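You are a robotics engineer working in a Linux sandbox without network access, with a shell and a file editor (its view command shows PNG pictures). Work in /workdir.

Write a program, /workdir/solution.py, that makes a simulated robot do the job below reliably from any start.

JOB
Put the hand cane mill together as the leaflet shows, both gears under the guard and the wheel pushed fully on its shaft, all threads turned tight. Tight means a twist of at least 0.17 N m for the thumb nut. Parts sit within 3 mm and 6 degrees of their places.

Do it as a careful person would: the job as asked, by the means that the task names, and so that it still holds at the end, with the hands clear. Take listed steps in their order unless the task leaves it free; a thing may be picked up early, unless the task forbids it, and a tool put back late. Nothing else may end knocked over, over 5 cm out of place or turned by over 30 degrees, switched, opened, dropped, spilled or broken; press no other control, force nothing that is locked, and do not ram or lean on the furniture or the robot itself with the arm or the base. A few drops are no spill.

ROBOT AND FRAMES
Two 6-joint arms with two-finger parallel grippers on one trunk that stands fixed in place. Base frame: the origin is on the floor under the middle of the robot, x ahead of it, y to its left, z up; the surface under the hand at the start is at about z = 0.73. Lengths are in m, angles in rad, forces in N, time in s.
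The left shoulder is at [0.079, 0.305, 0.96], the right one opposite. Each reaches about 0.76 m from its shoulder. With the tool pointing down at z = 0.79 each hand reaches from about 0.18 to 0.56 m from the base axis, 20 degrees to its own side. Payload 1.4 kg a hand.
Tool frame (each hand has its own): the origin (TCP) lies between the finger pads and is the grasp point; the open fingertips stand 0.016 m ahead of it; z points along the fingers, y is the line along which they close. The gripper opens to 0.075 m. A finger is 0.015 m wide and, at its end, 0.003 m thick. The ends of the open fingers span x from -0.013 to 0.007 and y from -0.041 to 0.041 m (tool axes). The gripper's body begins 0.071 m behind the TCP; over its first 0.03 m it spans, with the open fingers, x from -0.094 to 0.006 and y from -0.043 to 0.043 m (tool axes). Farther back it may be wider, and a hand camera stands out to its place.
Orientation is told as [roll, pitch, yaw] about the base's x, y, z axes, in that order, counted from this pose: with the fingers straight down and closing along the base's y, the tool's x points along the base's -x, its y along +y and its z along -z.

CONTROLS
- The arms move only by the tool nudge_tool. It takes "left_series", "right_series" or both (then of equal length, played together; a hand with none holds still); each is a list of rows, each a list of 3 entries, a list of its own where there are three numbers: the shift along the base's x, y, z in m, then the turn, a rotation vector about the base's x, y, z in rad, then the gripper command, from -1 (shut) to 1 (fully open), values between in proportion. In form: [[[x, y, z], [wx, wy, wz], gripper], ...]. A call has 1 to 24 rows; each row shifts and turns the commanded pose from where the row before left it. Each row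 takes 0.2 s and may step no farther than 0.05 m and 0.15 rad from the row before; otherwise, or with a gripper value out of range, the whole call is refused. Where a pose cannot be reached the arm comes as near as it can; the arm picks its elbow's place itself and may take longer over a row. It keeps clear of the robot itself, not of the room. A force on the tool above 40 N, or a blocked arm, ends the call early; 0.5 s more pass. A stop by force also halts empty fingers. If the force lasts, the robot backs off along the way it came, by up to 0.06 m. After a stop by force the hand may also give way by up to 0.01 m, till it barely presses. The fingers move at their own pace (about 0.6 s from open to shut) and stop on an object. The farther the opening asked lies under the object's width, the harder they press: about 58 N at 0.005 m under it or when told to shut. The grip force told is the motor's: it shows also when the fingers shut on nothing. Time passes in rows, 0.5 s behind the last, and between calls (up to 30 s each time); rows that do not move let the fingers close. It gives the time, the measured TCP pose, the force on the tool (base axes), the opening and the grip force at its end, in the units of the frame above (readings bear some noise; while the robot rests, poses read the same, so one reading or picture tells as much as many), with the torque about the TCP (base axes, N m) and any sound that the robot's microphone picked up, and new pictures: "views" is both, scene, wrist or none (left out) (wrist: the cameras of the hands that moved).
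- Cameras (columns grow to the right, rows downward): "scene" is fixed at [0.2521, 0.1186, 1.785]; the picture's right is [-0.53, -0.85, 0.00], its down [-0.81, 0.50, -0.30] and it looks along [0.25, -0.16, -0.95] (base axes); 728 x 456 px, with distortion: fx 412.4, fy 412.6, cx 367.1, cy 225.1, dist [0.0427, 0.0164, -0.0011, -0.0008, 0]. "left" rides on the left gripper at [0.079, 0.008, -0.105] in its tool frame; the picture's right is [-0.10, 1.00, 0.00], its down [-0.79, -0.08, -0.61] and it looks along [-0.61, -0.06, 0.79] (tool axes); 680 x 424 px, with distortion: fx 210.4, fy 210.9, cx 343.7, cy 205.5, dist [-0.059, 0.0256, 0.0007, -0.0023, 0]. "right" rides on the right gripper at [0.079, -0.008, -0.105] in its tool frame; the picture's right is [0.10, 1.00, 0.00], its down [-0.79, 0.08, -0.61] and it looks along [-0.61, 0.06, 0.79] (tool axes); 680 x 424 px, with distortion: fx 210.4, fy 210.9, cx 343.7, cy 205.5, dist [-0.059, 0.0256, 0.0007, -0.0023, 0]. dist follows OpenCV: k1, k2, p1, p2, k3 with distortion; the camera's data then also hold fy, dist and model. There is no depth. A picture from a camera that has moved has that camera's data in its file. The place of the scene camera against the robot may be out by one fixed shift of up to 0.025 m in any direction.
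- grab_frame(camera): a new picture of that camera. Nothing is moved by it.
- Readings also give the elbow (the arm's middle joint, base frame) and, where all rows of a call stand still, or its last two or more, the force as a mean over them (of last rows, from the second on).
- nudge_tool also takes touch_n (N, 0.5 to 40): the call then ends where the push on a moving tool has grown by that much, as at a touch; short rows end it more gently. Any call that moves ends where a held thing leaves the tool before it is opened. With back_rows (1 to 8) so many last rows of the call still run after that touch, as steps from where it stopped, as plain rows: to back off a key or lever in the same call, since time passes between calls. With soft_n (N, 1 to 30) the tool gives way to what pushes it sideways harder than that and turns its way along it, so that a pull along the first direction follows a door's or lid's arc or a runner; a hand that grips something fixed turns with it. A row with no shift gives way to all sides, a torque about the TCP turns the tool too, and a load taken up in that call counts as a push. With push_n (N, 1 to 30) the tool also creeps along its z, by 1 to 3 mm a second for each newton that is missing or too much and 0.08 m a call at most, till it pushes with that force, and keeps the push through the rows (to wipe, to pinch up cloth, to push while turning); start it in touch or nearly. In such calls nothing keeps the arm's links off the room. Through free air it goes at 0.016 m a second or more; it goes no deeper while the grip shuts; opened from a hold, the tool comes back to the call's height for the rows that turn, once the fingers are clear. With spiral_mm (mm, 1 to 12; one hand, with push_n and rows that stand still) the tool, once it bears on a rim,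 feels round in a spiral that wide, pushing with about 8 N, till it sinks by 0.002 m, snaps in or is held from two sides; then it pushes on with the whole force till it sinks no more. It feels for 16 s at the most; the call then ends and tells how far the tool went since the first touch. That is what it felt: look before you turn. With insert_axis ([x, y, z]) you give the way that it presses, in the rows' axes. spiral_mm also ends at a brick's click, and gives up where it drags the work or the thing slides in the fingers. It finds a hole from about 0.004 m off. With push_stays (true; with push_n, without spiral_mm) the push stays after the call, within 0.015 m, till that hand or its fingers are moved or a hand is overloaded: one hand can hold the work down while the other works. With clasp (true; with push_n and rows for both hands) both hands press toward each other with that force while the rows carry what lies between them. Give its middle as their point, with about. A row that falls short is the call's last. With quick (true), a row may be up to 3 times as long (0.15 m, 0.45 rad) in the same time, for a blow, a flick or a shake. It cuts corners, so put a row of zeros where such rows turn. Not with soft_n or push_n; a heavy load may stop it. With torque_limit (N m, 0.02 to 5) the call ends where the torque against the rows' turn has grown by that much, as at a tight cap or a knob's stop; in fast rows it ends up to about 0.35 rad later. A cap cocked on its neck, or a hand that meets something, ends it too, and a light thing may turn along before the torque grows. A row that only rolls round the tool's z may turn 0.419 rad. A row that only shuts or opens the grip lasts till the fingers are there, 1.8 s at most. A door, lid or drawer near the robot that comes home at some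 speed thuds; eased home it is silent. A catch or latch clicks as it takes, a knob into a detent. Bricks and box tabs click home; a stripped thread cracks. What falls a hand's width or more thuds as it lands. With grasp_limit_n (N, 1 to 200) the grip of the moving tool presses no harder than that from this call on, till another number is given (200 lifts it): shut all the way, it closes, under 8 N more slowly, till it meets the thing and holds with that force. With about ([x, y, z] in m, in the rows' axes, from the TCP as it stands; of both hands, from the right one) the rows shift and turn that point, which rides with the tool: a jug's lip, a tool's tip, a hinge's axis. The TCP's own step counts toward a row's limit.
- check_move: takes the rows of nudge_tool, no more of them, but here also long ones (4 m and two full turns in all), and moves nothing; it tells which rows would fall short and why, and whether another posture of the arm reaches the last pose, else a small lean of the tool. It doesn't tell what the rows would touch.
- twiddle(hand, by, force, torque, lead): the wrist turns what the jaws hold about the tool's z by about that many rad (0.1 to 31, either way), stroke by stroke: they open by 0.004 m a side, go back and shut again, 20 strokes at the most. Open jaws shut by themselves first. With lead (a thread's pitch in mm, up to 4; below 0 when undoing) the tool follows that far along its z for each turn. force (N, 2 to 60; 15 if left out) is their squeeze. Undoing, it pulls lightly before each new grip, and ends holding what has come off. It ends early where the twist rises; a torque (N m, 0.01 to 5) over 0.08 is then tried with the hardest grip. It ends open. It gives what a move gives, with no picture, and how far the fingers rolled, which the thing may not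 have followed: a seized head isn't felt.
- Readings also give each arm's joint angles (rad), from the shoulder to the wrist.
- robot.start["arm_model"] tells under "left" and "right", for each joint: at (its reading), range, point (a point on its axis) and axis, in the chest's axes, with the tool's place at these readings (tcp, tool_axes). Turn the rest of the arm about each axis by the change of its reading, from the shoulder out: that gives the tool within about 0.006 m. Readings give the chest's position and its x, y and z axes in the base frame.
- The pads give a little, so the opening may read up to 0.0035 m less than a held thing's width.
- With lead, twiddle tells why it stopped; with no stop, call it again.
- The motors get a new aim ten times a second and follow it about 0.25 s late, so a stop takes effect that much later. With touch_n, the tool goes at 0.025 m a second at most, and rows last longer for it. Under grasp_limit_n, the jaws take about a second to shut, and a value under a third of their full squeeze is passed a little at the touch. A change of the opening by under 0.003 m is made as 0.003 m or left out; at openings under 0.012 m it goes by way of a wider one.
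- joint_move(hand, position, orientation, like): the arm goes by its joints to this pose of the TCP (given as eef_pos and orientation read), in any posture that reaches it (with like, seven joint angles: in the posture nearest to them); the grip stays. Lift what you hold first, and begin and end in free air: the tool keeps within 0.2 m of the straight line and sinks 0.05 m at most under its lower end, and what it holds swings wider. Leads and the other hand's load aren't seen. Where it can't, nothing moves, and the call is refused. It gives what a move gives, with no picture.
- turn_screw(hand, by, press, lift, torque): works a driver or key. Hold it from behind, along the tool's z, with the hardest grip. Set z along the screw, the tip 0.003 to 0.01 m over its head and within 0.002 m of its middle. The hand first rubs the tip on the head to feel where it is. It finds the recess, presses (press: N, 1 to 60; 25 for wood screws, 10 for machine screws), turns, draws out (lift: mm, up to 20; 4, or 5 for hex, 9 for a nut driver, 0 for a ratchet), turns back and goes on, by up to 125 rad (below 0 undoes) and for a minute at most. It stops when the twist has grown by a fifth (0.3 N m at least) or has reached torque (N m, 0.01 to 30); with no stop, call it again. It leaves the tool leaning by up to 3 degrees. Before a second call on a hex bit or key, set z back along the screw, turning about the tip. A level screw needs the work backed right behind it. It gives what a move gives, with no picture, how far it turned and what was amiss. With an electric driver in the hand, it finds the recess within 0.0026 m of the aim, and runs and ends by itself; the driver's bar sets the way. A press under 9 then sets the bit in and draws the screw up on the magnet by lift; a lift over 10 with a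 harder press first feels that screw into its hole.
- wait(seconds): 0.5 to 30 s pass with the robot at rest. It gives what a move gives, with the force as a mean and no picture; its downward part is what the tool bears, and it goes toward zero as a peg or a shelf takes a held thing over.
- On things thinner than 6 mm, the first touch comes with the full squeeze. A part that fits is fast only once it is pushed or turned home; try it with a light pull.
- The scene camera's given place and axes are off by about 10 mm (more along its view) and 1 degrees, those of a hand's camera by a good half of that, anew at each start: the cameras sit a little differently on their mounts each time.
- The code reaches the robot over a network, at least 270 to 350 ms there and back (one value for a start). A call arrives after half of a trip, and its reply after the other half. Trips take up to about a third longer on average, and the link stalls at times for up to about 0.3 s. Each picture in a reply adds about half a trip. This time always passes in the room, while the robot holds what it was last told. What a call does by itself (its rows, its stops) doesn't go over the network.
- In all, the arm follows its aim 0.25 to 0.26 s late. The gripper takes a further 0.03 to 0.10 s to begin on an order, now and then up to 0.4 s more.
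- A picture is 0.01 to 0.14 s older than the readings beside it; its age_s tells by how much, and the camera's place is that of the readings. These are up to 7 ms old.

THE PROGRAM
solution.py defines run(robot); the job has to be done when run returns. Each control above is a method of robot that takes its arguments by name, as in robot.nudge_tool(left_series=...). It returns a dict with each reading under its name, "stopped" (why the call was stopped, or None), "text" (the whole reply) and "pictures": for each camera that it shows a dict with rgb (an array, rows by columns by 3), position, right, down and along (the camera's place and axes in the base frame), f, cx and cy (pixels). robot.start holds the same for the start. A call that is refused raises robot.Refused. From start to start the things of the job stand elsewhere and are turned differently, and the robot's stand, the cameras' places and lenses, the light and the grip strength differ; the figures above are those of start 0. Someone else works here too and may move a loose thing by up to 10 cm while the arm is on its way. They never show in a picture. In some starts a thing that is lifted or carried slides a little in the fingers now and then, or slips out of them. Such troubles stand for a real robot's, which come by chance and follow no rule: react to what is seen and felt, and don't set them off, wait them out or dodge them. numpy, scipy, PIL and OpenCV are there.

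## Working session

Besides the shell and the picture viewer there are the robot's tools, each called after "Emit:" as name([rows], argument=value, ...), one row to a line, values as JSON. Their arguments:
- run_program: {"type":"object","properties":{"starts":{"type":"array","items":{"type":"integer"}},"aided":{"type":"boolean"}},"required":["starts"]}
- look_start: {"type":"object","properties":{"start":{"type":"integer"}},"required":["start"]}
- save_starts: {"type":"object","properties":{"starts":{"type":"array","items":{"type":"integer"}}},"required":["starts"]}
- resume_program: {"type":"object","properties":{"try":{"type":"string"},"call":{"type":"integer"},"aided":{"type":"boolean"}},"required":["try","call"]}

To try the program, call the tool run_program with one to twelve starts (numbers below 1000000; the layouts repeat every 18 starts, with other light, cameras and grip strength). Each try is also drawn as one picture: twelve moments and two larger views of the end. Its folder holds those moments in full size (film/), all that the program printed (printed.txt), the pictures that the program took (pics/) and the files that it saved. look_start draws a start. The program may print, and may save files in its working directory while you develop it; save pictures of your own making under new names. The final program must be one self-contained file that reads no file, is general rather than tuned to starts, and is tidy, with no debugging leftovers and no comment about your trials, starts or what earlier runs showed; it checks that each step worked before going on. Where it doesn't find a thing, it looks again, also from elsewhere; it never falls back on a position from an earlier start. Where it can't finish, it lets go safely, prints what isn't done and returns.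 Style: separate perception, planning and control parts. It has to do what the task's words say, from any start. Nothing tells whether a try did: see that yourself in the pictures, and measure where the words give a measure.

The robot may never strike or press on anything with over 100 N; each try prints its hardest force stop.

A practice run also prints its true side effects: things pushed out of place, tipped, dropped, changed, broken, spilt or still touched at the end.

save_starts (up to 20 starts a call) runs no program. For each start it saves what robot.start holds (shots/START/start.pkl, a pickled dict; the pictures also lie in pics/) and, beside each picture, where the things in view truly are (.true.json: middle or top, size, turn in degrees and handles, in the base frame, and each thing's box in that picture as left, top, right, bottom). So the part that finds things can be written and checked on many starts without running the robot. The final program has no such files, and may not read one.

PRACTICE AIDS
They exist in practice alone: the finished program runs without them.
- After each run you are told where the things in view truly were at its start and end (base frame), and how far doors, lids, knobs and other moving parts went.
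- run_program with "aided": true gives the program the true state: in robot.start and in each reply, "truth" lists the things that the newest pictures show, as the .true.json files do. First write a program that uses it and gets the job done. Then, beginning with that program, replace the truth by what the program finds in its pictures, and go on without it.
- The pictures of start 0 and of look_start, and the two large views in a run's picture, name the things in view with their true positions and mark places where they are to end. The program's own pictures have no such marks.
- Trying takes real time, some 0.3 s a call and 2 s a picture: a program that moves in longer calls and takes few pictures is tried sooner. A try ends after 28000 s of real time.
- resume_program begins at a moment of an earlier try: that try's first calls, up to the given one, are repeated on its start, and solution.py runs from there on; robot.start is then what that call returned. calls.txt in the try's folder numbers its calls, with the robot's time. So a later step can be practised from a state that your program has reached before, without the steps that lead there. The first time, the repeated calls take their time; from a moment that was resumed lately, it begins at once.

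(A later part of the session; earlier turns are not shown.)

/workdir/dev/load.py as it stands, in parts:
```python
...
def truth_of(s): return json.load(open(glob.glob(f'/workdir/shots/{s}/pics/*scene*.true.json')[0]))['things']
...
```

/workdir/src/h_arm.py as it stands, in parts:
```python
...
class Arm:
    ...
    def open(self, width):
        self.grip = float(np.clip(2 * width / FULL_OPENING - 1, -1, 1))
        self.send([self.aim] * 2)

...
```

```bash
cd /workdir && cat src/g_planner.py src/h_arm.py
```

```text
# ======================================================================================
# Planning: free space, grasps, regrasps and paths
# ======================================================================================
def hand_points(openings, fine):
    """Points on the hand, in the tool's frame, for each opening."""
    half = np.asarray(openings, float)[..., None, None] / 2 * Y
    rigid = np.vstack([PALM.skin(8 if fine else 18), CAMERA_STALK.skin(12 if fine else 22)])
    fingers = [shape.skin(5 if fine else 11) + side * half for shape, side in zip(FINGER_HULLS, (1, -1))]
    return np.concatenate(fingers + [np.broadcast_to(rigid, half.shape[:-2] + rigid.shape)], axis=-2)


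class Space:
    """The solids that the robot keeps clear of, over the table and short of what stands behind the trays."""

    def __init__(self, solids, back=np.inf, floor=TABLE):
        self.solids, self.back, self.floor = list(solids), back, floor
        corners = [apply(T, shape.vertices) for shape, T in self.solids]
        self.boxes = [(v.min(0) - FAR_ENOUGH, v.max(0) + FAR_ENOUGH) for v in corners]

    def plus(self, solids):
        return Space(self.solids + list(solids), self.back, self.floor)

    def gap(self, points):
        """The least clearance of each set of points; points has the shape (sets, points, 3)."""
        gap = np.full(len(points), FAR_ENOUGH)
        if not len(points):
            return gap
        low, high = points.min(1), points.max(1)
        gap = np.minimum(gap, np.minimum(low[:, 2] - self.floor, self.back - high[:, 0]))
        for (shape, T), (a, b) in zip(self.solids, self.boxes):
            sets = np.flatnonzero((low < b).all(1) & (high > a).all(1) & (gap > -2 * MM))
            near = points[sets]
            i, j = np.nonzero(((near > a) & (near < b)).all(2))
            if len(i):
                np.minimum.at(gap, sets[i], shape.distance(apply(inv(T), near[i, j])))
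        return gap

    def hand_gap(self, tools, openings, fine=True):
        openings = np.broadcast_to(openings, len(tools))
        return np.concatenate([np.zeros(0)] + [
            self.gap(apply(tools[i:i + 200], hand_points(openings[i:i + 200], fine))) for i in range(0, len(tools), 200)])

    def arm_gap(self, chain, q):
        links = chain.links(q)
        return self.gap(np.concatenate([apply(links[k], ARM_LINKS[k].skin(28)) for k in (1, 2)], axis=1))


class Grasps:
    """All the ways in which the hand can hold one kind of thing: tool poses in its frame, with widths and costs."""
    PLAY = 7 * MM
    known = {}

    @classmethod
    def of(cls, kind):
        if kind not in cls.known:
            cls.known[kind] = cls(kind)
        return cls.known[kind]

    def __init__(self, kind):
        around = turns(Y, np.arange(0, 360, 6) * DEG)
        around = np.concatenate([around, HALF_TURNS['z'] @ around])
        R = np.concatenate([aligning(Y, grip.axis) @ around for grip in kind.grips])
        centres, _, widths, costs = (np.repeat(np.array(v), len(around), axis=0) for v in zip(*kind.grips))
        poses = pose(centres - R @ PAD, R)
        space = Space([(kind.shape, SAME)], floor=-np.inf)
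        keep = np.flatnonzero(space.hand_gap(poses, widths + self.PLAY, fine=False) > 0.8 * MM)
        self.poses, self.widths = poses[keep], widths[keep]
        pad = np.array(list(itertools.product(np.linspace(-7, 6, 6), [0], np.linspace(-10, 12, 9)))) * MM
        depth = np.maximum(self.widths / 2 - 1.2 * MM, 0)[:, None, None] * Y
        touch = np.min([kind.shape.contains(apply(self.poses, pad + side * depth).reshape(-1, 3))
                        .reshape(len(keep), -1).mean(1) for side in (1, -1)], axis=0)
        lever = norm(np.cross(centres[keep] - kind.shape.middle, R[keep, :, 1]))
        self.costs = costs[keep] + ramp(touch, 0.6, 0.0) ** 2 + min(kind.mass, 0.5) * lever / 0.012


def line(T, shift, spacing=0.016):
    """Poses along a straight way that starts shift away from T and ends at T."""
    return shifted(T, np.linspace(1, 0, int(np.ceil(norm(shift) / spacing)) + 1)[:, None] * shift)


def entry(seat, rest, release):
    """The poses, in the frame's axes, through which a part comes from the free air to where it is let go."""
    corners = np.array(seat.lead + [release], float) * MM
    return np.concatenate([line(shifted(rest, b), a - b)[:-1] for a, b in zip(corners, corners[1:])]
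                          + [shifted(rest, corners[-1])[None]])


def clearance_cost(gap):
    return np.where(gap > 0.8 * MM, 3 * ramp(gap, 7 * MM, 0) ** 2 + 0.3 * ramp(gap, 15 * MM, 0), np.inf)


def posture_costs(chain, ways, grasps):
    """Strain of the arm on each way of a thing with each grasp; inf where it cannot follow."""
    costs = np.full((len(ways), len(grasps)), np.inf)
    for cost, way in zip(costs, ways):
        downward = -grasps[:, :3, 2] @ way[-1, 2, :3]
        left = np.flatnonzero(downward > -0.15)
        q = chain.solve(way[-1] @ grasps[left])
        strain = chain.strain(q)
        left, q, strain = (v[np.isfinite(strain)] for v in (left, q, strain))
        far = chain.solve(way[0] @ grasps[left])
        cost[left] = np.where(abs(far - q).max(-1) < 1.2, np.maximum(strain, chain.strain(far)), np.inf)
        cost += 0.3 * ramp(downward, 0.9, 0.0)
    return costs


def way_costs(chain, space, way, grasps, widths, leave=None):
    """Cost of the hand's clearance along one way of a thing, and on leaving it where the way ends."""
    openings = widths + Grasps.PLAY
    gap = space.hand_gap(way[-1] @ grasps, openings, fine=False)
    checks = [(space, T) for T in way[::-1]] + ([] if leave is None else [(leave[0], T) for T in leave[1]])
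    for k, (room, T) in enumerate(checks):
        left = np.flatnonzero(gap > 0.8 * MM)
        tools = T @ grasps[left]
        found = room.hand_gap(tools, openings[left], fine=k < len(way))
        gap[left] = np.minimum(gap[left], found if k < len(way) else np.where(found > 0.5 * MM, 1, -1))
        if k in (0, len(way) - 1):
            gap[left] = np.minimum(gap[left], room.arm_gap(chain, chain.solve(tools)) - 6 * MM)
    return clearance_cost(gap)


Goal = namedtuple('Goal', 'way cost rest release')
Leg = namedtuple('Leg', 'arm grasp width way goal')


def seat_goals(seat, frame, rests):
    return [Goal(frame @ entry(seat, rest, release), 0.5 * k, rest, np.array(release) * MM)
            for rest in rests for k, release in enumerate(seat.release)]


def free_spots(space, radius, count=9):
    """Well spread places on the bare table with room for a thing of that radius and for the fingers."""
    grid = np.array(list(itertools.product(np.arange(NEAR_EDGE + radius + 0.02, 0.6, 0.02),
                                           np.arange(-0.5, 0.51, 0.02), [TABLE + 8 * MM])))
    ring = np.vstack([lathe([(r * (radius + 0.012), 0)], sides=16) for r in (0.3, 0.65, 1)])
    grid = grid[Space(space.solids, space.back, -np.inf).gap(grid[:, None] + ring) > 12 * MM]
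    spots, apart = [], np.full(len(grid), 0.12)
    while len(spots) < count and apart.max(initial=0) > 0.04:
        spots.append(grid[np.argmax(apart - 0.15 * norm((grid - (0.34, 0, TABLE)) * (2, 0.6, 0))), :2])
        apart = np.minimum(apart, norm(grid[:, :2] - spots[-1]))
    return spots


class Router:
    """Finds how to bring a thing from where it lies to a goal, by way of regrasps on the table if need be."""
    LEG_COST = 3.0

    def __init__(self, arms, space, kind, start, goals, spots):
        self.arms, self.space, self.kind, self.grasps = arms, space, kind, Grasps.of(kind)
        self.start, self.goals, self.spots = [start], goals, spots

    def route(self, shun=lambda arm, grasps: 0.0):
        """The legs of the cheapest route, or None; shun gives added costs for the first grasp."""
        first = np.array([self._table(arm, self.start)[0] + shun(arm, self.grasps.poses) for arm in self.arms])
        if not np.isfinite(first).any():
            return None
        ways = [goal.way for goal in self.goals]
        self.first = first[:, None]
        self.last = np.array([self._table(arm, ways) + [[goal.cost] for goal in self.goals] for arm in self.arms])
        self.stages = [(self.start, self.first), (ways, self.last)]
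        self.checked = [np.zeros(c.shape, bool) for _, c in self.stages]
        best, self.cost = self._search(self._direct)
        if self.cost > 2 * self.LEG_COST:
            self._add_stopovers()
            other, other_cost = self._search(self._by_stopovers)
            if other_cost < self.cost:
                best, self.cost = other, other_cost
        return best

    def _table(self, arm, ways):
        return posture_costs(arm.chain, ways, self.grasps.poses) + self.grasps.costs / 2

    def _add_stopovers(self):
        ways, tables = [], []
        lift = np.r_[0, 0, 0.035]
        for bed in self.kind.beds:
            rests = np.array([flat_pose(x, y, TABLE, a * DEG) @ bed for x, y in self.spots for a in range(0, 360, 30)])
            if not len(rests):
                continue
            level = clearance_cost(Space([], floor=0).hand_gap(bed @ self.grasps.poses, self.grasps.widths, False))
            usable = np.flatnonzero(np.isfinite(level))
            ways += [line(T, lift) for T in rests]
            table = np.full((len(self.arms), len(rests), len(level)), np.inf, np.float32)
            for a, arm in enumerate(self.arms):
                table[a][:, usable] = (posture_costs(arm.chain, ways[-len(rests):], self.grasps.poses[usable])
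                                       + (level + self.grasps.costs / 2)[usable])
            tables.append(table)
        if ways:
            self.stages.append((ways, np.concatenate(tables, axis=1)))
            self.checked.append(np.zeros(self.stages[-1][1].shape, bool))

    def _direct(self):
        total = self.first[:, 0] + self.last.min(1)
        return total.min(), [((0, 0), (1, None))]

    def _by_stopovers(self):
        if len(self.stages) < 3:
            return np.inf, []
        table = self.stages[2][1]
        holding, trail, best = self.first[:, 0], [], (np.inf, [])
        for depth in (1, 2, 3):
            arrive = (holding[:, None] + table).transpose(1, 0, 2).reshape(table.shape[1], -1)
            regrasp = (arrive.min(1) + self.LEG_COST)[None, :, None] + table
            holding = regrasp.min(1)
            trail.append((arrive.argmin(1), regrasp.argmin(1).ravel()))
            total = (holding + self.last.min(1)).ravel()
            if total.min() < best[0]:
                held, stops = total.argmin(), [(1, None)]
                for came_with, taken_from in trail[::-1]:
                    stops.append((2, taken_from[held]))
                    held = came_with[taken_from[held]]
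                stops = [(0, 0)] + stops[::-1]
                best = total.min(), list(zip(stops, stops[1:]))
            if best[0] < (depth + 2) * self.LEG_COST:
                break
        return best

    def _search(self, cheapest):
        """Checks the cheapest route for collisions, batch by batch, until it has passed all checks."""
        for _ in range(150):
            cost, hops = cheapest()
            if not np.isfinite(cost):
                break
            legs = [self._check_hop(*hop) for hop in hops]
            if all(legs):
                return legs, cost
        return None, np.inf

    def _check_hop(self, origin, target):
        """The best leg between two stops if it is known to be free; otherwise checks some more of them."""
        (s, i), (t, j) = origin, target
        targets = self.stages[t][1] if j is None else self.stages[t][1][:, j:j + 1]
        total = self.stages[s][1][:, i:i + 1] + targets
        a, k, g = np.unravel_index(total.argmin(), total.shape)
        j = k if j is None else j
        if self.checked[s][a, i, g] and self.checked[t][a, j, g]:
            return Leg(self.arms[a], self.grasps.poses[g], self.grasps.widths[g], self.stages[t][0][j],
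                       self.goals[j] if t == 1 else None)
        order = np.argsort(total[a, k])[:40]
        for stage, index in ((s, i), (t, j)):
            ways, costs = self.stages[stage]
            batch = order[np.isfinite(self.stages[s][1][a, i, order] + self.stages[t][1][a, j, order])
                          & ~self.checked[stage][a, index, order]]
            way = ways[index]
            leave = (self.space.plus([(self.kind.shape, way[-1])]),
                     line(way[-1], 0.03 * unit(way[-2, :3, 3] - way[-1, :3, 3]))[:-1])
            costs[a, index, batch] += way_costs(self.arms[a].chain, self.space, way, self.grasps.poses[batch],
                                                self.grasps.widths[batch], leave)
            self.checked[stage][a, index, batch] = True
        return None


def posture_line(q0, q1, spacing=0.035):
    return q0 + np.linspace(0, 1, int(abs(q1 - q0).max() / spacing) + 2)[:, None] * (q1 - q0)


def find_path(chain, space, start, goal, opening, load, rng, margin=14 * MM):
    """Postures from start to goal that keep the arm and its load (points in the tool's frame) clear, or None."""
    points = np.vstack([hand_points(opening, False), load])

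    def gaps(q):
        return np.minimum(space.gap(apply(chain.tool(q), points)), space.arm_gap(chain, q))

    ends = np.array([start, goal])
    allowance = gaps(ends) - 2.5 * MM
    marks = apply(chain.tool(ends), [(0, 0, 0), (0, 0, -0.12)])

    def free(a, b):
        q = posture_line(a, b)
        away = norm(apply(chain.tool(q), [(0, 0, 0), (0, 0, -0.12)])[:, None] - marks).min(2)
        need = np.minimum((allowance + 0.25 * np.maximum(away - 6 * MM, 0)).min(1), margin)
        return all((gaps(q[k::3]) >= need[k::3]).all() for k in (1, 2, 0))

    if free(start, goal):
        return [start, goal]
    raise_arm = np.array([0, -1.0, 0.35, 0.65, 0, 0])
    trees = [[[start]], [[goal]]]
    for attempt in range(260):
        side = attempt % 2
        level = min(attempt / 40, 1.0)
        branch = trees[side][0 if attempt < 30 else rng.integers(len(trees[side]))]
        via = (branch[-1] + (ends[1 - side] - branch[-1]) * rng.choice([0, 0.15, 0.3, 0.5])
               + raise_arm * rng.uniform(0.06, 0.25 + 0.5 * level) + rng.standard_normal(6) * 0.35 * level ** 2)
        via = np.clip(via, chain.low + 5 * DEG, chain.high - 5 * DEG)
        if not free(branch[-1], via):
            continue
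        trees[side].append(branch + [via])
        for other in sorted(trees[1 - side], key=lambda b: len(b) + norm(b[-1] - via))[:4]:
            if free(via, other[-1]):
                path = branch + [via] + other[::-1]
                return path[::-1] if side else path
    return None


# ======================================================================================
# Control: moving one arm
# ======================================================================================
class Trouble(Exception):
    """A step did not go as planned."""


class Arm:
    """Drives one arm to true poses, leading its soft joints by what they sag, stick and give under a load."""
    STIFFNESS = np.array([80, 80, 80, 20, 20, 20.0])
    LEVERS = np.array([0.4, 0.45, 0.35, 0.25, 0.2, 0.12])

    def __init__(self, robot, world, side):
        self.robot, self.world, self.side = robot, world, side
        self.tool = world.tools[side]
        self.chain, self.home = self.tool.chain, self.tool.q
        self.reply, self.grip, self.aim = robot.start, 1.0, self.tool.q
        self.traits = np.c_[np.zeros(6), np.array([0.1, 0.2, 0.2, 0.3, 0.3, 0.3]) * DEG, 1 / self.STIFFNESS]
        self.doubts = np.array([np.diag([0.4 * DEG, 0.1 * DEG, 0.2 / k]) ** 2 for k in self.STIFFNESS])

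    def call(self, control, **arguments):
        self.reply = getattr(self.robot, control)(**arguments)
        self.world.follow(self.reply)
        return self.reply

    def _factors(self, q, direction):
        return np.c_[np.ones(6), direction, self.chain.gravity(q, self.tool.load) - self.chain.gravity(q, 0)]

    def _learn(self, travel, direction):
        """Updates each joint's sag, friction and give from how far it has stopped short of its aim."""
        self.doubts[:, 0, 0] += (0.03 * DEG) ** 2 + (0.2 * DEG) ** 2 * min(travel, 1.0)
        h = self._factors(self.tool.q, direction)
        cross = np.einsum('jab,jb->ja', self.doubts, h)
        gain = cross * (abs(direction) / ((cross * h).sum(1) + (0.04 * DEG) ** 2))[:, None]
        self.traits += gain * (self.aim - self.tool.q - (self.traits * h).sum(1))[:, None]
        self.traits[:, 1] = np.clip(self.traits[:, 1], 0, 0.7 * DEG)
        self.doubts -= gain[:, :, None] * cross[:, None, :]

    def send(self, aims, **options):
        """Plays joint aims, one a row; raises Trouble if the robot stops short."""
        for i in range(0, len(aims), 24):
            poses = self.chain.tool(np.array([self.aim] + list(aims[i:i + 24])))
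            rows = [[(B[:3, 3] - A[:3, 3]).tolist(), rotvec(B[:3, :3] @ A[:3, :3].T).tolist(), self.grip]
                    for A, B in zip(poses, poses[1:])]
            reply = self.call('nudge_tool', **{self.side + '_series': rows}, **options)
            self.aim = aims[i + len(rows) - 1]
            if reply['stopped'] or 'now the measured' in reply['text']:
                self.resume()
                raise Trouble(f'the {self.side} arm stopped: {reply["stopped"]}')

    def resume(self):
        """Goes on from where the arm is, after the robot itself has moved or stopped it."""
        self.aim = self.tool.q
        self.doubts[:, 0, 0] += (0.4 * DEG) ** 2

    def _paced(self, path, pace):
        """The path, cut into rows of at most pace metres that begin and end gently."""
        path = np.vstack([path[:1]] + [posture_line(a, b, 0.02)[1:] for a, b in zip(path, path[1:])])
        poses = self.chain.tool(path)
        turn = norm((poses[1:, :3, :3] - poses[:-1, :3, :3]).reshape(-1, 9)) / 2 ** 0.5
        length = np.maximum(norm(np.diff(poses[:, :3, 3], axis=0)) / pace, turn / min(0.11, 6 * pace))
        time = np.r_[0, np.cumsum(length + 1e-9)]
        share = np.ones(int(time[-1]) + (3 if time[-1] > 1.5 else 1))
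        share[[0, -1]] = 0.35
        return np.array([np.interp(np.r_[0, np.cumsum(share)] / share.sum() * time[-1], time, q) for q in path.T]).T

    def move(self, postures, pace=0.035, free=True, **options):
        """Moves through true postures. Only a move through free air teaches how the joints lag."""
        path = self._paced(np.array([self.tool.q] + [self.tool.reading_for(q) for q in postures]), pace)
        lead, direction, mark, aims = self.aim - self.tool.q, np.zeros(6), path[0], []
        for q, ahead in zip(path[1:], np.vstack([path[2:], path[-1:]])):
            moving = abs(ahead - mark) * self.LEVERS > 0.15 * MM
            direction, mark = np.where(moving, np.sign(ahead - mark), direction), np.where(moving, q, mark)
            wanted = (self.traits * self._factors(q, direction)).sum(1)
            lead = np.where(direction == 0, lead, lead + np.clip(wanted - lead, -0.012, 0.012))
            aims.append(q + lead)
        aims.append(path[-1] + np.where(direction == 0, lead, wanted))
        self.send(self._bridged(aims), **options)
        if free:
            self._learn(norm(path[-1] - path[0]), direction)

    def _bridged(self, aims):
        """The aims, with more rows wherever a step would be too long."""
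        rows = [self.aim]
        for aim in aims:
            step = step_between(*self.chain.tool(np.array([rows[-1], aim])))
            count = int(max(norm(step[:3]) / 0.046, norm(step[3:]) / 0.14)) + 1
            rows += list(np.linspace(rows[-1], aim, count + 1)[1:])
        return rows[1:]

    def glide(self, poses, pace=0.012, free=True, **options):
        """Moves the tool along straight lines through the poses."""
        path = []
        for A, B in zip([self.tool.pose] + list(poses), poses):
            step = step_between(A, B)
            count = int(max(norm(step[:3]) / 0.008, norm(step[3:]) / 0.05)) + 1
            path += [blend(A, B, k / count) for k in range(1, count + 1)]
        postures = self.chain.solve(np.array(path))
        if self.chain.room(postures).min() < 1.5 * DEG or abs(np.diff(postures, axis=0)).max(initial=0) > 0.5:
            raise Trouble(f'the {self.side} arm cannot reach there')
        self.move(postures, pace, free, **options)

    def miss(self, T, point=(0, 0, 0)):
        """How far a point of the tool is from where it would be at T, with a little added for the turn."""
        return norm(apply(T, point) - apply(self.tool.pose, point)) + 0.04 * norm(step_between(T, self.tool.pose)[3:])

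    def settle(self, T, tolerance=1.0 * MM, point=(0, 0, 0)):
        for _ in range(5):
            if self.miss(T, point) < tolerance:
                break
            self.glide([T])

    def open(self, width):
        self.grip = float(np.clip(2 * width / FULL_OPENING - 1, -1, 1))
        self.send([self.aim] * 2)

    def look(self, bodies=None):
        picture = Picture(self.robot.grab_frame(camera=self.side)['pictures'][self.side])
        return picture, self.world.look(self.side, picture, bodies)
```

```bash
cd /workdir && cat dev/build.py dev/load.py; cat dev/ex6.py; ls dev tmp runs; cat tmp/site.py
```

```text
import sys,glob
s=''.join(open(f).read() for f in sorted(glob.glob('/workdir/src/*.py')))
for f in sys.argv[1:]: s+='\n\n'+open(f).read()
s=s.replace('import itertools\n','import os;os.environ["OMP_NUM_THREADS"]="1";os.environ["OPENBLAS_NUM_THREADS"]="1"\nimport itertools\n',1) if len(sys.argv)>1 else s
compile(s,'solution.py','exec');open('/workdir/solution.py','w').write(s);print(s.count('\n'),'lines')
import os;os.environ["OMP_NUM_THREADS"]="1";os.environ["OPENBLAS_NUM_THREADS"]="1"
import glob,pickle,json,time,sys,os
def source(upto='z'): return ''.join(open(f).read() for f in sorted(glob.glob('/workdir/src/*.py')) if os.path.basename(f)[0]<=upto)
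for _f in sorted(glob.glob('/workdir/src/*.py')): exec(compile(open(_f).read(),_f,'exec'))
np.set_printoptions(precision=2,suppress=True,linewidth=170)
U6=np.r_[[1e3]*3,[1/DEG]*3]
def start_of(s): return pickle.load(open(f'/workdir/shots/{s}/start.pkl','rb'))
def truth_of(s): return json.load(open(glob.glob(f'/workdir/shots/{s}/pics/*scene*.true.json')[0]))['things']
def grid(ims,cols,out='/workdir/tmp/a.png'):
    H=max(i.shape[0] for i in ims);W=max(i.shape[1] for i in ims)
    ims=[cv2.copyMakeBorder(i,0,H-i.shape[0],0,W-i.shape[1],0) for i in ims]
    while len(ims)%cols: ims.append(np.zeros_like(ims[0]))
    cv2.imwrite(out,np.vstack([np.hstack(ims[i:i+cols]) for i in range(0,len(ims),cols)]))
KINDS={'cane mill frame':FRAME,'juice pan':PAN,'half bearing':HALF,'double bearing':DOUBLE,'short roller':SHORT,'long roller':LONG,'gear guard':GUARD,'mill top plate':PLATE,'hand wheel':WHEEL,'feed chute':CHUTE,'thumb nut':NUT}
def layout(s):
    T=truth_of(s);g=lambda n:[t for t in T if t['name']==n]
    out=[]
    for tray,n,k,dy in((LEFT_TRAY,'juice pan',PAN,0),(RIGHT_TRAY,'mill top plate',PLATE,0)):
        t=g(n)[0];P=flat_pose(*t['centre'][:2],TABLE+.006,t['yaw']*DEG)@inv([p for kk,p in KIT[tray] if kk is k][0]);out.append([tray,P]);out+=[[kk,P@p] for kk,p in KIT[tray]]
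    t=g('feed chute')[0]
    if t['tilt']>10: [o for o in out if o[0] is CHUTE][0][1]=flat_pose(*t['centre'][:2],t['foot_top_z'][0],t['yaw']*DEG)@CHUTE.beds[2]
    hs=[o for o in out if o[0] is HALF][1:]
    for t in g('half bearing'):
        if t['tilt']<10 and min(norm(o[1][:2,3]-t['centre'][:2]) for o in hs)>.01: out[1][1]=flat_pose(*t['centre'],t['yaw']*DEG)
    t=g('cane mill frame')[0]
    return out,flat_pose(*t['centre'][:2],TABLE,t['yaw']*DEG)
def draw(view,s=2,roi=None,gamma=0.75,only=None):
    pic=view.picture;im=(255*(pic.rgb[...,::-1]/255.)**gamma).astype(np.uint8);flip=pic.width==680
    if flip: im=im[::-1,::-1]
    x0,y0,x1,y1=roi or (0,0,pic.width,pic.height)
    im=cv2.resize(np.ascontiguousarray(im[y0:y1,x0:x1]),None,fx=s,fy=s,interpolation=cv2.INTER_CUBIC);sc=in_camera(view)
    for (own,_,_),(sh,T) in zip(view.solids,sc):
        if sh in ARM_LINKS or sh is PALM or sh is CAMERA_STALK or (only and own not in only): continue
        o=Outline(pic,sh,T,SAME,sc,spacing=1.5 if s>1.5 else 2.5,most=5000)
        if o.count<2: continue
        c=Matches([o],np.zeros((6,6)),False).match(np.zeros(6),0.8)[1]
        for u,cc in zip(o.pixels,c):
            if flip:u=np.array([679,423])-u
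            u=(u-[x0,y0]+0.5)*s-0.5
            cv2.circle(im,(int(u[0]*16),int(u[1]*16)),14 if s>2.5 else 10,(0,255,0) if cc>0.5 else (255,0,255),-1,cv2.LINE_AA,4)
    return im
def given(d): return pose(d['position'],orthonormal(np.c_[d['right'],d['down'],d['along']]))
import pickle,time,os
def run(robot):
    log=[]
    try: go(robot,log)
    finally: pickle.dump(log,open('log.pkl','wb'))
def go(robot,log):
    np.set_printoptions(precision=2,suppress=True,linewidth=170)
    st=robot.start;w=World(st);w.find_layout('scene',Picture(st['pictures']['scene']))
    for s in SIDES: w.look(s,Picture(st['pictures'][s]))
    for side,sg in(('left',1),):
        a=Arm(robot,w,side)
        def rec(tag,T=None): log.append(dict(side=side,tag=tag,aim=a.aim,q=a.tool.q,raw=a.chain.posture(a.reply[side+'_joint angles']),pose=a.tool.pose,T=T,traits=a.traits.copy(),F=a.reply[side+'_ft_force'],M=a.reply[side+'_torque'],text=a.reply['text'],clock=a.reply['clock']))
        a.open(0.04)
        for x,y,az,tilt in((.33,.2,-20,0),(.3,.0,-50,30)):
            R=turns(Z,az*sg*DEG)@turns(Y,-tilt*DEG)@TOOL_DOWN
            for z in(.92,.84,.79):
                T=pose((x,y*sg,z),R);a.glide([T],0.03);a.look()
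            if tilt==0:
                for d in [.002]*7+[0,0]+[-.002]*10+[0,0]+[.012,0,0,-.012,0,.004,0,-.008,0,0]:
                    a.send([a.aim+d]);rec('step')
            a.open(0);T=pose((x,y*sg,.755),R);a.settle(T,.0004);a.look();a.settle(T,.0004)
            try:
              for k in range(11):
                a.glide([shifted(T,-Z*.003*(k+1))],free=False) if k<2 else a.send([a.chain.solve(shifted(a.chain.tool(a.aim),-Z*.0025))]*2);rec('press')
                if a.reply[side+'_ft_force'][2]>25: break
            except Trouble as e: print(e)
            a.glide([shifted(T,Z*.05)]);a.open(.04)
        a.glide([shifted(T,Z*.2)],.03);a.move([a.home])
dev:
ba.py
base.py
build.py
ex1.py
ex2.py
ex3.py
ex4.py
ex5.py
ex6.py
hand.json
handfit.py
lib.py
load.py
models.py
params.json

runs:
002_start17
003_start16
004_start12
004_start16
004_start7
005_start12
005_start7
006_start16
007_start12
007_start7
008_start7

tmp:
005_start12.pkl
005_start7.pkl
a.png
armfit.py
b.png
c.png
cams.py
d.png
e.png
hand.pkl
hand2.pkl
kp.py
m0.png
m1.png
m2.png
o1
o2
sets.pkl
site.py
t.py
t1.py
t2.py
why.py
why2.py
z.py
import os;os.environ['OMP_NUM_THREADS']='1';os.environ['OPENBLAS_NUM_THREADS']='1'
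exec(open('dev/load.py').read())
st=start_of(3);A=namedtuple('A','side chain')
arms=[A(s,Chain(st['arm_model'][s],pose(st['chest position'],np.array(st['chest axes']).T))) for s in('left','right')]
def site(parts,x,yaw):
    sp=Space([(k.shape,T) for k,T in parts],floor=-1);ys=np.array(sorted(np.arange(-.2,.2,.01),key=abs))
    pts=FRAME.shape.skin(10);pts=pts[pts[:,2]<.02]
    g=sp.gap(np.array([apply(flat_pose(x,y,TABLE,yaw*DEG),pts) for y in ys]))
    return ys[np.argmax(np.minimum(g,.015))]
def study(s,x,y,yaw,only=None,verbose=False):
    parts,_=layout(s);y=site(parts,x,yaw) if y is None else y;F=flat_pose(x,y,TABLE,yaw*DEG);fixed=[(FRAME.shape,F),(ROBOT_BEAM,SAME)];out=[];t00=time.time()
    for seat in LEAFLET:
        k=seat.kind;c=[p for p in parts if p[0] is k and (k is not HALF or p[1][2,2]*seat.pose[2,2]>0)]
        c.sort(key=lambda p:p[1][1,3]*seat.pose[0,3]*-np.sin(yaw*DEG));p=c[0];parts=[o for o in parts if o is not p]
        if only is None or k in only:
            tw=k.twins if k is not WHEEL else pose(R=turns(Z,np.arange(6)*60*DEG+.4))
            sp=Space(fixed+[(a.shape,b) for a,b in parts],0.79)
            t=time.time();r=Router(arms,sp,k,line(p[1],Z*0.04),seat_goals(seat,F,seat.pose@tw),free_spots(sp,k.shape.radius));legs=r.route()
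            out.append('%s%s%.1f'%(k.name.split()[0][:3],''.join(l.arm.side[0].upper() for l in legs) if legs else '-',getattr(r,'cost',np.inf)))
            if verbose and legs:
                for l in legs: T=l.way[-1]@l.grasp;print('  ',k.name,l.arm.side,'w',l.width,'g',l.grasp[:3,3]*1e3,l.grasp[:3,2],'end',T[:3,3],'z',T[:3,2],'q',(l.arm.chain.solve(T)/DEG).round(),l.goal and l.goal.release,round(time.time()-t,1))
        fixed.append((k.shape,F@seat.pose))
    print(s,x,round(y,2),yaw,' '.join(out),int(time.time()-t00),flush=True)
if __name__=='__main__': exec(sys.argv[1])
```

View /workdir/start0/pics/000_scene.png

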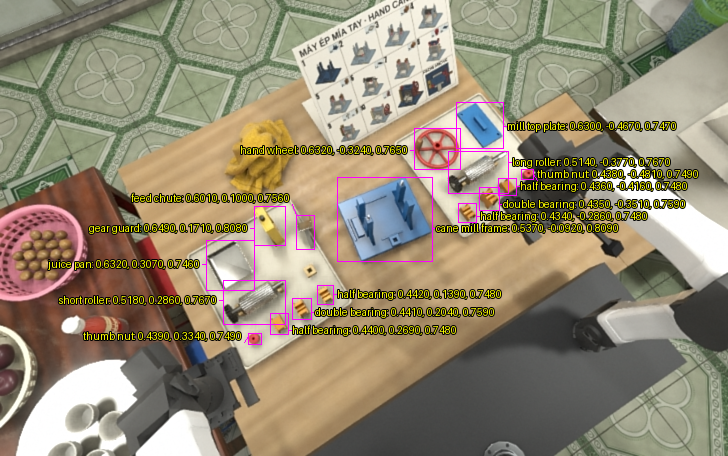

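```bash
cd /workdir && cat dev/ex5.py | head -60; echo ----; tail -40 runs/006_start16/printed.txt | cut -c1-220; ls runs/006_start16 runs/008_start7 runs/008_start7/pics | head -40; head -5 runs/008_start7/calls.txt
```

```text
import pickle,time,os
def run(robot):
    np.set_printoptions(precision=2,suppress=True,linewidth=170)
    print('cpus',os.cpu_count(),os.getcwd(),os.path.exists('/workdir/NOTES.md'))
    st=robot.start;w=World(st);w.find_layout('scene',Picture(st['pictures']['scene']))
    for s in SIDES: w.look(s,Picture(st['pictures'][s]))
    log=[];rng=np.random.default_rng(1)
    for side,sg in(('left',1),('right',-1)):
        a=Arm(robot,w,side)
        def rec(tag,T=None): log.append(dict(side=side,tag=tag,aim=a.aim,q=a.tool.q,pose=a.tool.pose,T=T,traits=a.traits.copy(),F=a.reply[side+'_ft_force'],M=a.reply[side+'_torque'],text=a.reply['text'],clock=a.reply['clock']))
        a.open(0.04)
        for x,y,az,tilt in((.33,.2,-20,0),(.3,.0,-50,30)):
            R=turns(Z,az*sg*DEG)@turns(Y,-tilt*DEG)@TOOL_DOWN
            for z in(.92,.84,.79):
                T=pose((x,y*sg,z),R);a.glide([T],0.03);a.look()
            for k in range(5):
                T=stepped(pose((x,y*sg,.78),R),rng.standard_normal(6)*np.r_[[.0015]*3,[.01]*3]*(3 if k==0 else 1));m=[]
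                for i in range(4): a.glide([T]);rec('servo',T);m.append(a.miss(T))
                if k in(0,3):print(side,'miss',np.array(m)*1e3)
            a.open(0);T=pose((x,y*sg,.755),R);a.settle(T,.0004);a.look();a.settle(T,.0004)
            for k in range(11):
                a.glide([shifted(T,-Z*.003*(k+1))],free=False) if k<2 else a.send([a.chain.solve(shifted(a.chain.tool(a.aim),-Z*.0025))]*2);rec('press')
            a.glide([shifted(T,Z*.05)]);a.open(.04)
        a.glide([shifted(T,Z*.2)],.03);a.move([a.home])
    pickle.dump(log,open('log.pkl','wb'))
----
left cmd [0.5314 0.1979 0.845 ] err mm [-1.8  1.4  1.8] deg [-0.   0.2  0.2] F [0.0, -0.1, 0.7] w 0.0566
left cmd [0.5314 0.1979 0.845 ] err mm [-2.6  0.5  1. ] deg [-0.2  0.3  0.2] F [3.5, -0.7, 4.4] w 0.0159
left cmd [0.5314 0.1979 0.855 ] err mm [-2.5 -0.2 -6.8] deg [-0.2  0.4  0.2] F [-3.2, 0.8, -12.1] w 0.0159
[-0.18, 0.05, -0.04] [{'name': 'cane mill frame', 'centre': [0.49, 0.158, 0.809], 'size': [0.2, 0.17, 0.159], 'yaw': -111.0, 'tilt': 0, 'foot_top_z': [0.73, 0.889]}]
left cmd [0.5314 0.1979 0.865 ] err mm [ -1.6   2.1 -11.2] deg [0.8 0.8 0.6] F [-0.6, -0.9, -18.4] w 0.0159
[0.36, -0.39, 0.14] [{'name': 'cane mill frame', 'centre': [0.49, 0.16, 0.812], 'size': [0.2, 0.17, 0.159], 'yaw': -111.0, 'tilt': 2, 'foot_top_z': [0.73, 0.894]}]
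left cmd [0.5314 0.1979 0.875 ] err mm [ -1.1   4.9 -14.4] deg [1.5 0.8 0.3] F [-5.3, 1.1, -21.7] w 0.0159
[0.55, -0.62, 0.04] [{'name': 'cane mill frame', 'centre': [0.492, 0.163, 0.816], 'size': [0.2, 0.17, 0.159], 'yaw': -111.0, 'tilt': 3, 'foot_top_z': [0.729, 0.903]}]
left cmd [0.5314 0.1979 0.885 ] err mm [  0.6   6.5 -14.4] deg [2.1 0.5 0.2] F [-2.5, 0.3, -22.3] w 0.0162
[0.65, -0.6, 0.01] [{'name': 'cane mill frame', 'centre': [0.496, 0.166, 0.823], 'size': [0.2, 0.17, 0.159], 'yaw': -111.0, 'tilt': 7, 'foot_top_z': [0.728, 0.917]}]
left cmd [0.3714 0.0979 0.885 ] err mm [ 9.9  4.3 -9.5] deg [ 1.9 -1.9 -0.3] F [2.8, -1.7, -21.6] w 0.0163
left cmd [0.3714 0.0979 0.845 ] err mm [21.7 -7.1  4.6] deg [-2.1 -4.7  0.9] F [9.3, 2.5, 3.6] w 0.0165
left cmd [0.3714 0.0979 0.845 ] err mm [ 0.7  1.  -0.6] deg [-0.3  0.   0.2] F [-1.8, 0.8, -1.0] w 0.075
left cmd [0.3714 0.0979 0.945 ] err mm [-1.3  0.1 -1.6] deg [0.  0.4 0. ] F [0.3, 0.5, -1.7] w 0.075
runs/006_start16:
calls.txt
film
film.png
pics
printed.txt
solution.py
views.pkl

runs/008_start7:
calls.txt
film
film.png
log.pkl
pics
printed.txt
solution.py

runs/008_start7/pics:
000_left.json
000_left.png
000_right.json
000_right.png
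000_scene.json
000_scene.png
004_left.json
004_left.png
007_left.json
007_left.png
009_left.json
009_left.png
055_left.json
055_left.png
076_left.json
076_left.png
079_left.json
079_left.png
081_left.json
081_left.png
090_left.json
1 8.2 s nudge_tool
2 11.3 s nudge_tool
3 11.6 s grab_frame
4 14.3 s nudge_tool
5 14.6 s grab_frame
```

```bash
cd /workdir && python - <<'E'
exec(open('dev/load.py').read())
for s in range(18):
    T=truth_of(s);g=lambda n:[t for t in T if t['name']==n]
    c=g('feed chute')[0];f=g('cane mill frame')[0]
    print(s,'frame',np.round(f['centre'][:2],3),round(f['yaw']),'| chute',np.round(c['centre'],3),'yaw',round(c['yaw']),'tilt',round(c['tilt']),c.get('foot_top_z'),'| pan',np.round(g('juice pan')[0]['centre'][:2],2),round(g('juice pan')[0]['yaw']),'plate',np.round(g('mill top plate')[0]['centre'][:2],2))
print(truth_of(0)[0],truth_of(0)[5])
E
```

```text
0 frame [ 0.54 -0.09] -98 | chute [0.6  0.1  0.76] yaw -104 tilt 52 [0.707, 0.804] | pan [0.63 0.31] -89 plate [ 0.63 -0.47]
1 frame [0.56 0.02] -63 | chute [0.52 0.25 0.78] yaw -87 tilt 3 [0.734, 0.815] | pan [0.62 0.42] -87 plate [ 0.62 -0.38]
2 frame [ 0.56 -0.11] -168 | chute [0.53 0.14 0.78] yaw -90 tilt 3 [0.734, 0.815] | pan [0.64 0.3 ] -90 plate [ 0.63 -0.48]
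3 frame [0.53 0.02] 70 | chute [0.66 0.21 0.75] yaw 105 tilt 84 [0.729, 0.774] | pan [0.68 0.4 ] -90 plate [ 0.68 -0.37]
4 frame [0.49 0.2 ] -14 | chute [0.69 0.21 0.74] yaw 11 tilt 77 [0.717, 0.769] | pan [0.68 0.56] -87 plate [ 0.67 -0.21]
5 frame [0.55 0.01] 163 | chute [0.59 0.19 0.75] yaw 105 tilt 91 [0.73, 0.768] | pan [0.64 0.4 ] -90 plate [ 0.63 -0.36]
6 frame [ 0.5  -0.08] 107 | chute [ 0.73 -0.02  0.74] yaw -60 tilt 77 [0.717, 0.769] | pan [0.67 0.31] -96 plate [ 0.68 -0.47]
7 frame [0.5  0.01] -75 | chute [0.58 0.23 0.75] yaw 96 tilt 85 [0.731, 0.773] | pan [0.64 0.4 ] -90 plate [ 0.64 -0.37]
8 frame [ 0.59 -0.05] -23 | chute [0.64 0.16 0.75] yaw 70 tilt 82 [0.727, 0.774] | pan [0.67 0.37] -78 plate [ 0.68 -0.43]
9 frame [0.53 0.03] -120 | chute [0.54 0.24 0.75] yaw 32 tilt 77 [0.723, 0.775] | pan [0.64 0.4 ] -90 plate [ 0.62 -0.37]
10 frame [0.5  0.12] -12 | chute [0.67 0.21 0.74] yaw -24 tilt 77 [0.717, 0.769] | pan [0.69 0.53] -88 plate [ 0.67 -0.25]
11 frame [0.49 0.09] 117 | chute [0.67 0.21 0.75] yaw 62 tilt 91 [0.73, 0.767] | pan [0.69 0.46] -89 plate [ 0.67 -0.32]
12 frame [0.51 0.08] 88 | chute [0.72 0.09 0.74] yaw -118 tilt 77 [0.717, 0.769] | pan [0.66 0.5 ] -90 plate [ 0.69 -0.33]
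13 frame [0.5  0.09] 75 | chute [0.7  0.28 0.75] yaw 75 tilt 91 [0.73, 0.768] | pan [0.68 0.5 ] -90 plate [ 0.67 -0.28]
14 frame [0.5  0.19] 8 | chute [0.69 0.32 0.75] yaw 61 tilt 91 [0.73, 0.768] | pan [0.68 0.54] -89 plate [ 0.68 -0.22]
15 frame [0.52 0.09] -148 | chute [0.72 0.16 0.74] yaw 32 tilt 77 [0.717, 0.769] | pan [0.68 0.46] -90 plate [ 0.68 -0.33]
16 frame [0.49 0.16] -111 | chute [0.58 0.39 0.78] yaw -90 tilt 3 [0.734, 0.815] | pan [0.68 0.56] -90 plate [ 0.66 -0.23]
17 frame [0.51 0.05] 179 | chute [0.66 0.16 0.74] yaw -11 tilt 77 [0.717, 0.769] | pan [0.68 0.41] -88 plate [ 0.67 -0.37]
{'name': 'cane mill frame', 'centre': [0.537, -0.092, 0.809], 'size': [0.2, 0.17, 0.159], 'yaw': -98.0, 'tilt': 0, 'foot_top_z': [0.73, 0.889], 'box': [337, 177, 432, 261]} {'name': 'half bearing', 'centre': [0.434, -0.286, 0.748], 'size': [0.023, 0.04, 0.024], 'yaw': -89.0, 'tilt': 0, 'foot_top_z': [0.736, 0.76], 'box': [458, 203, 476, 222]}
```

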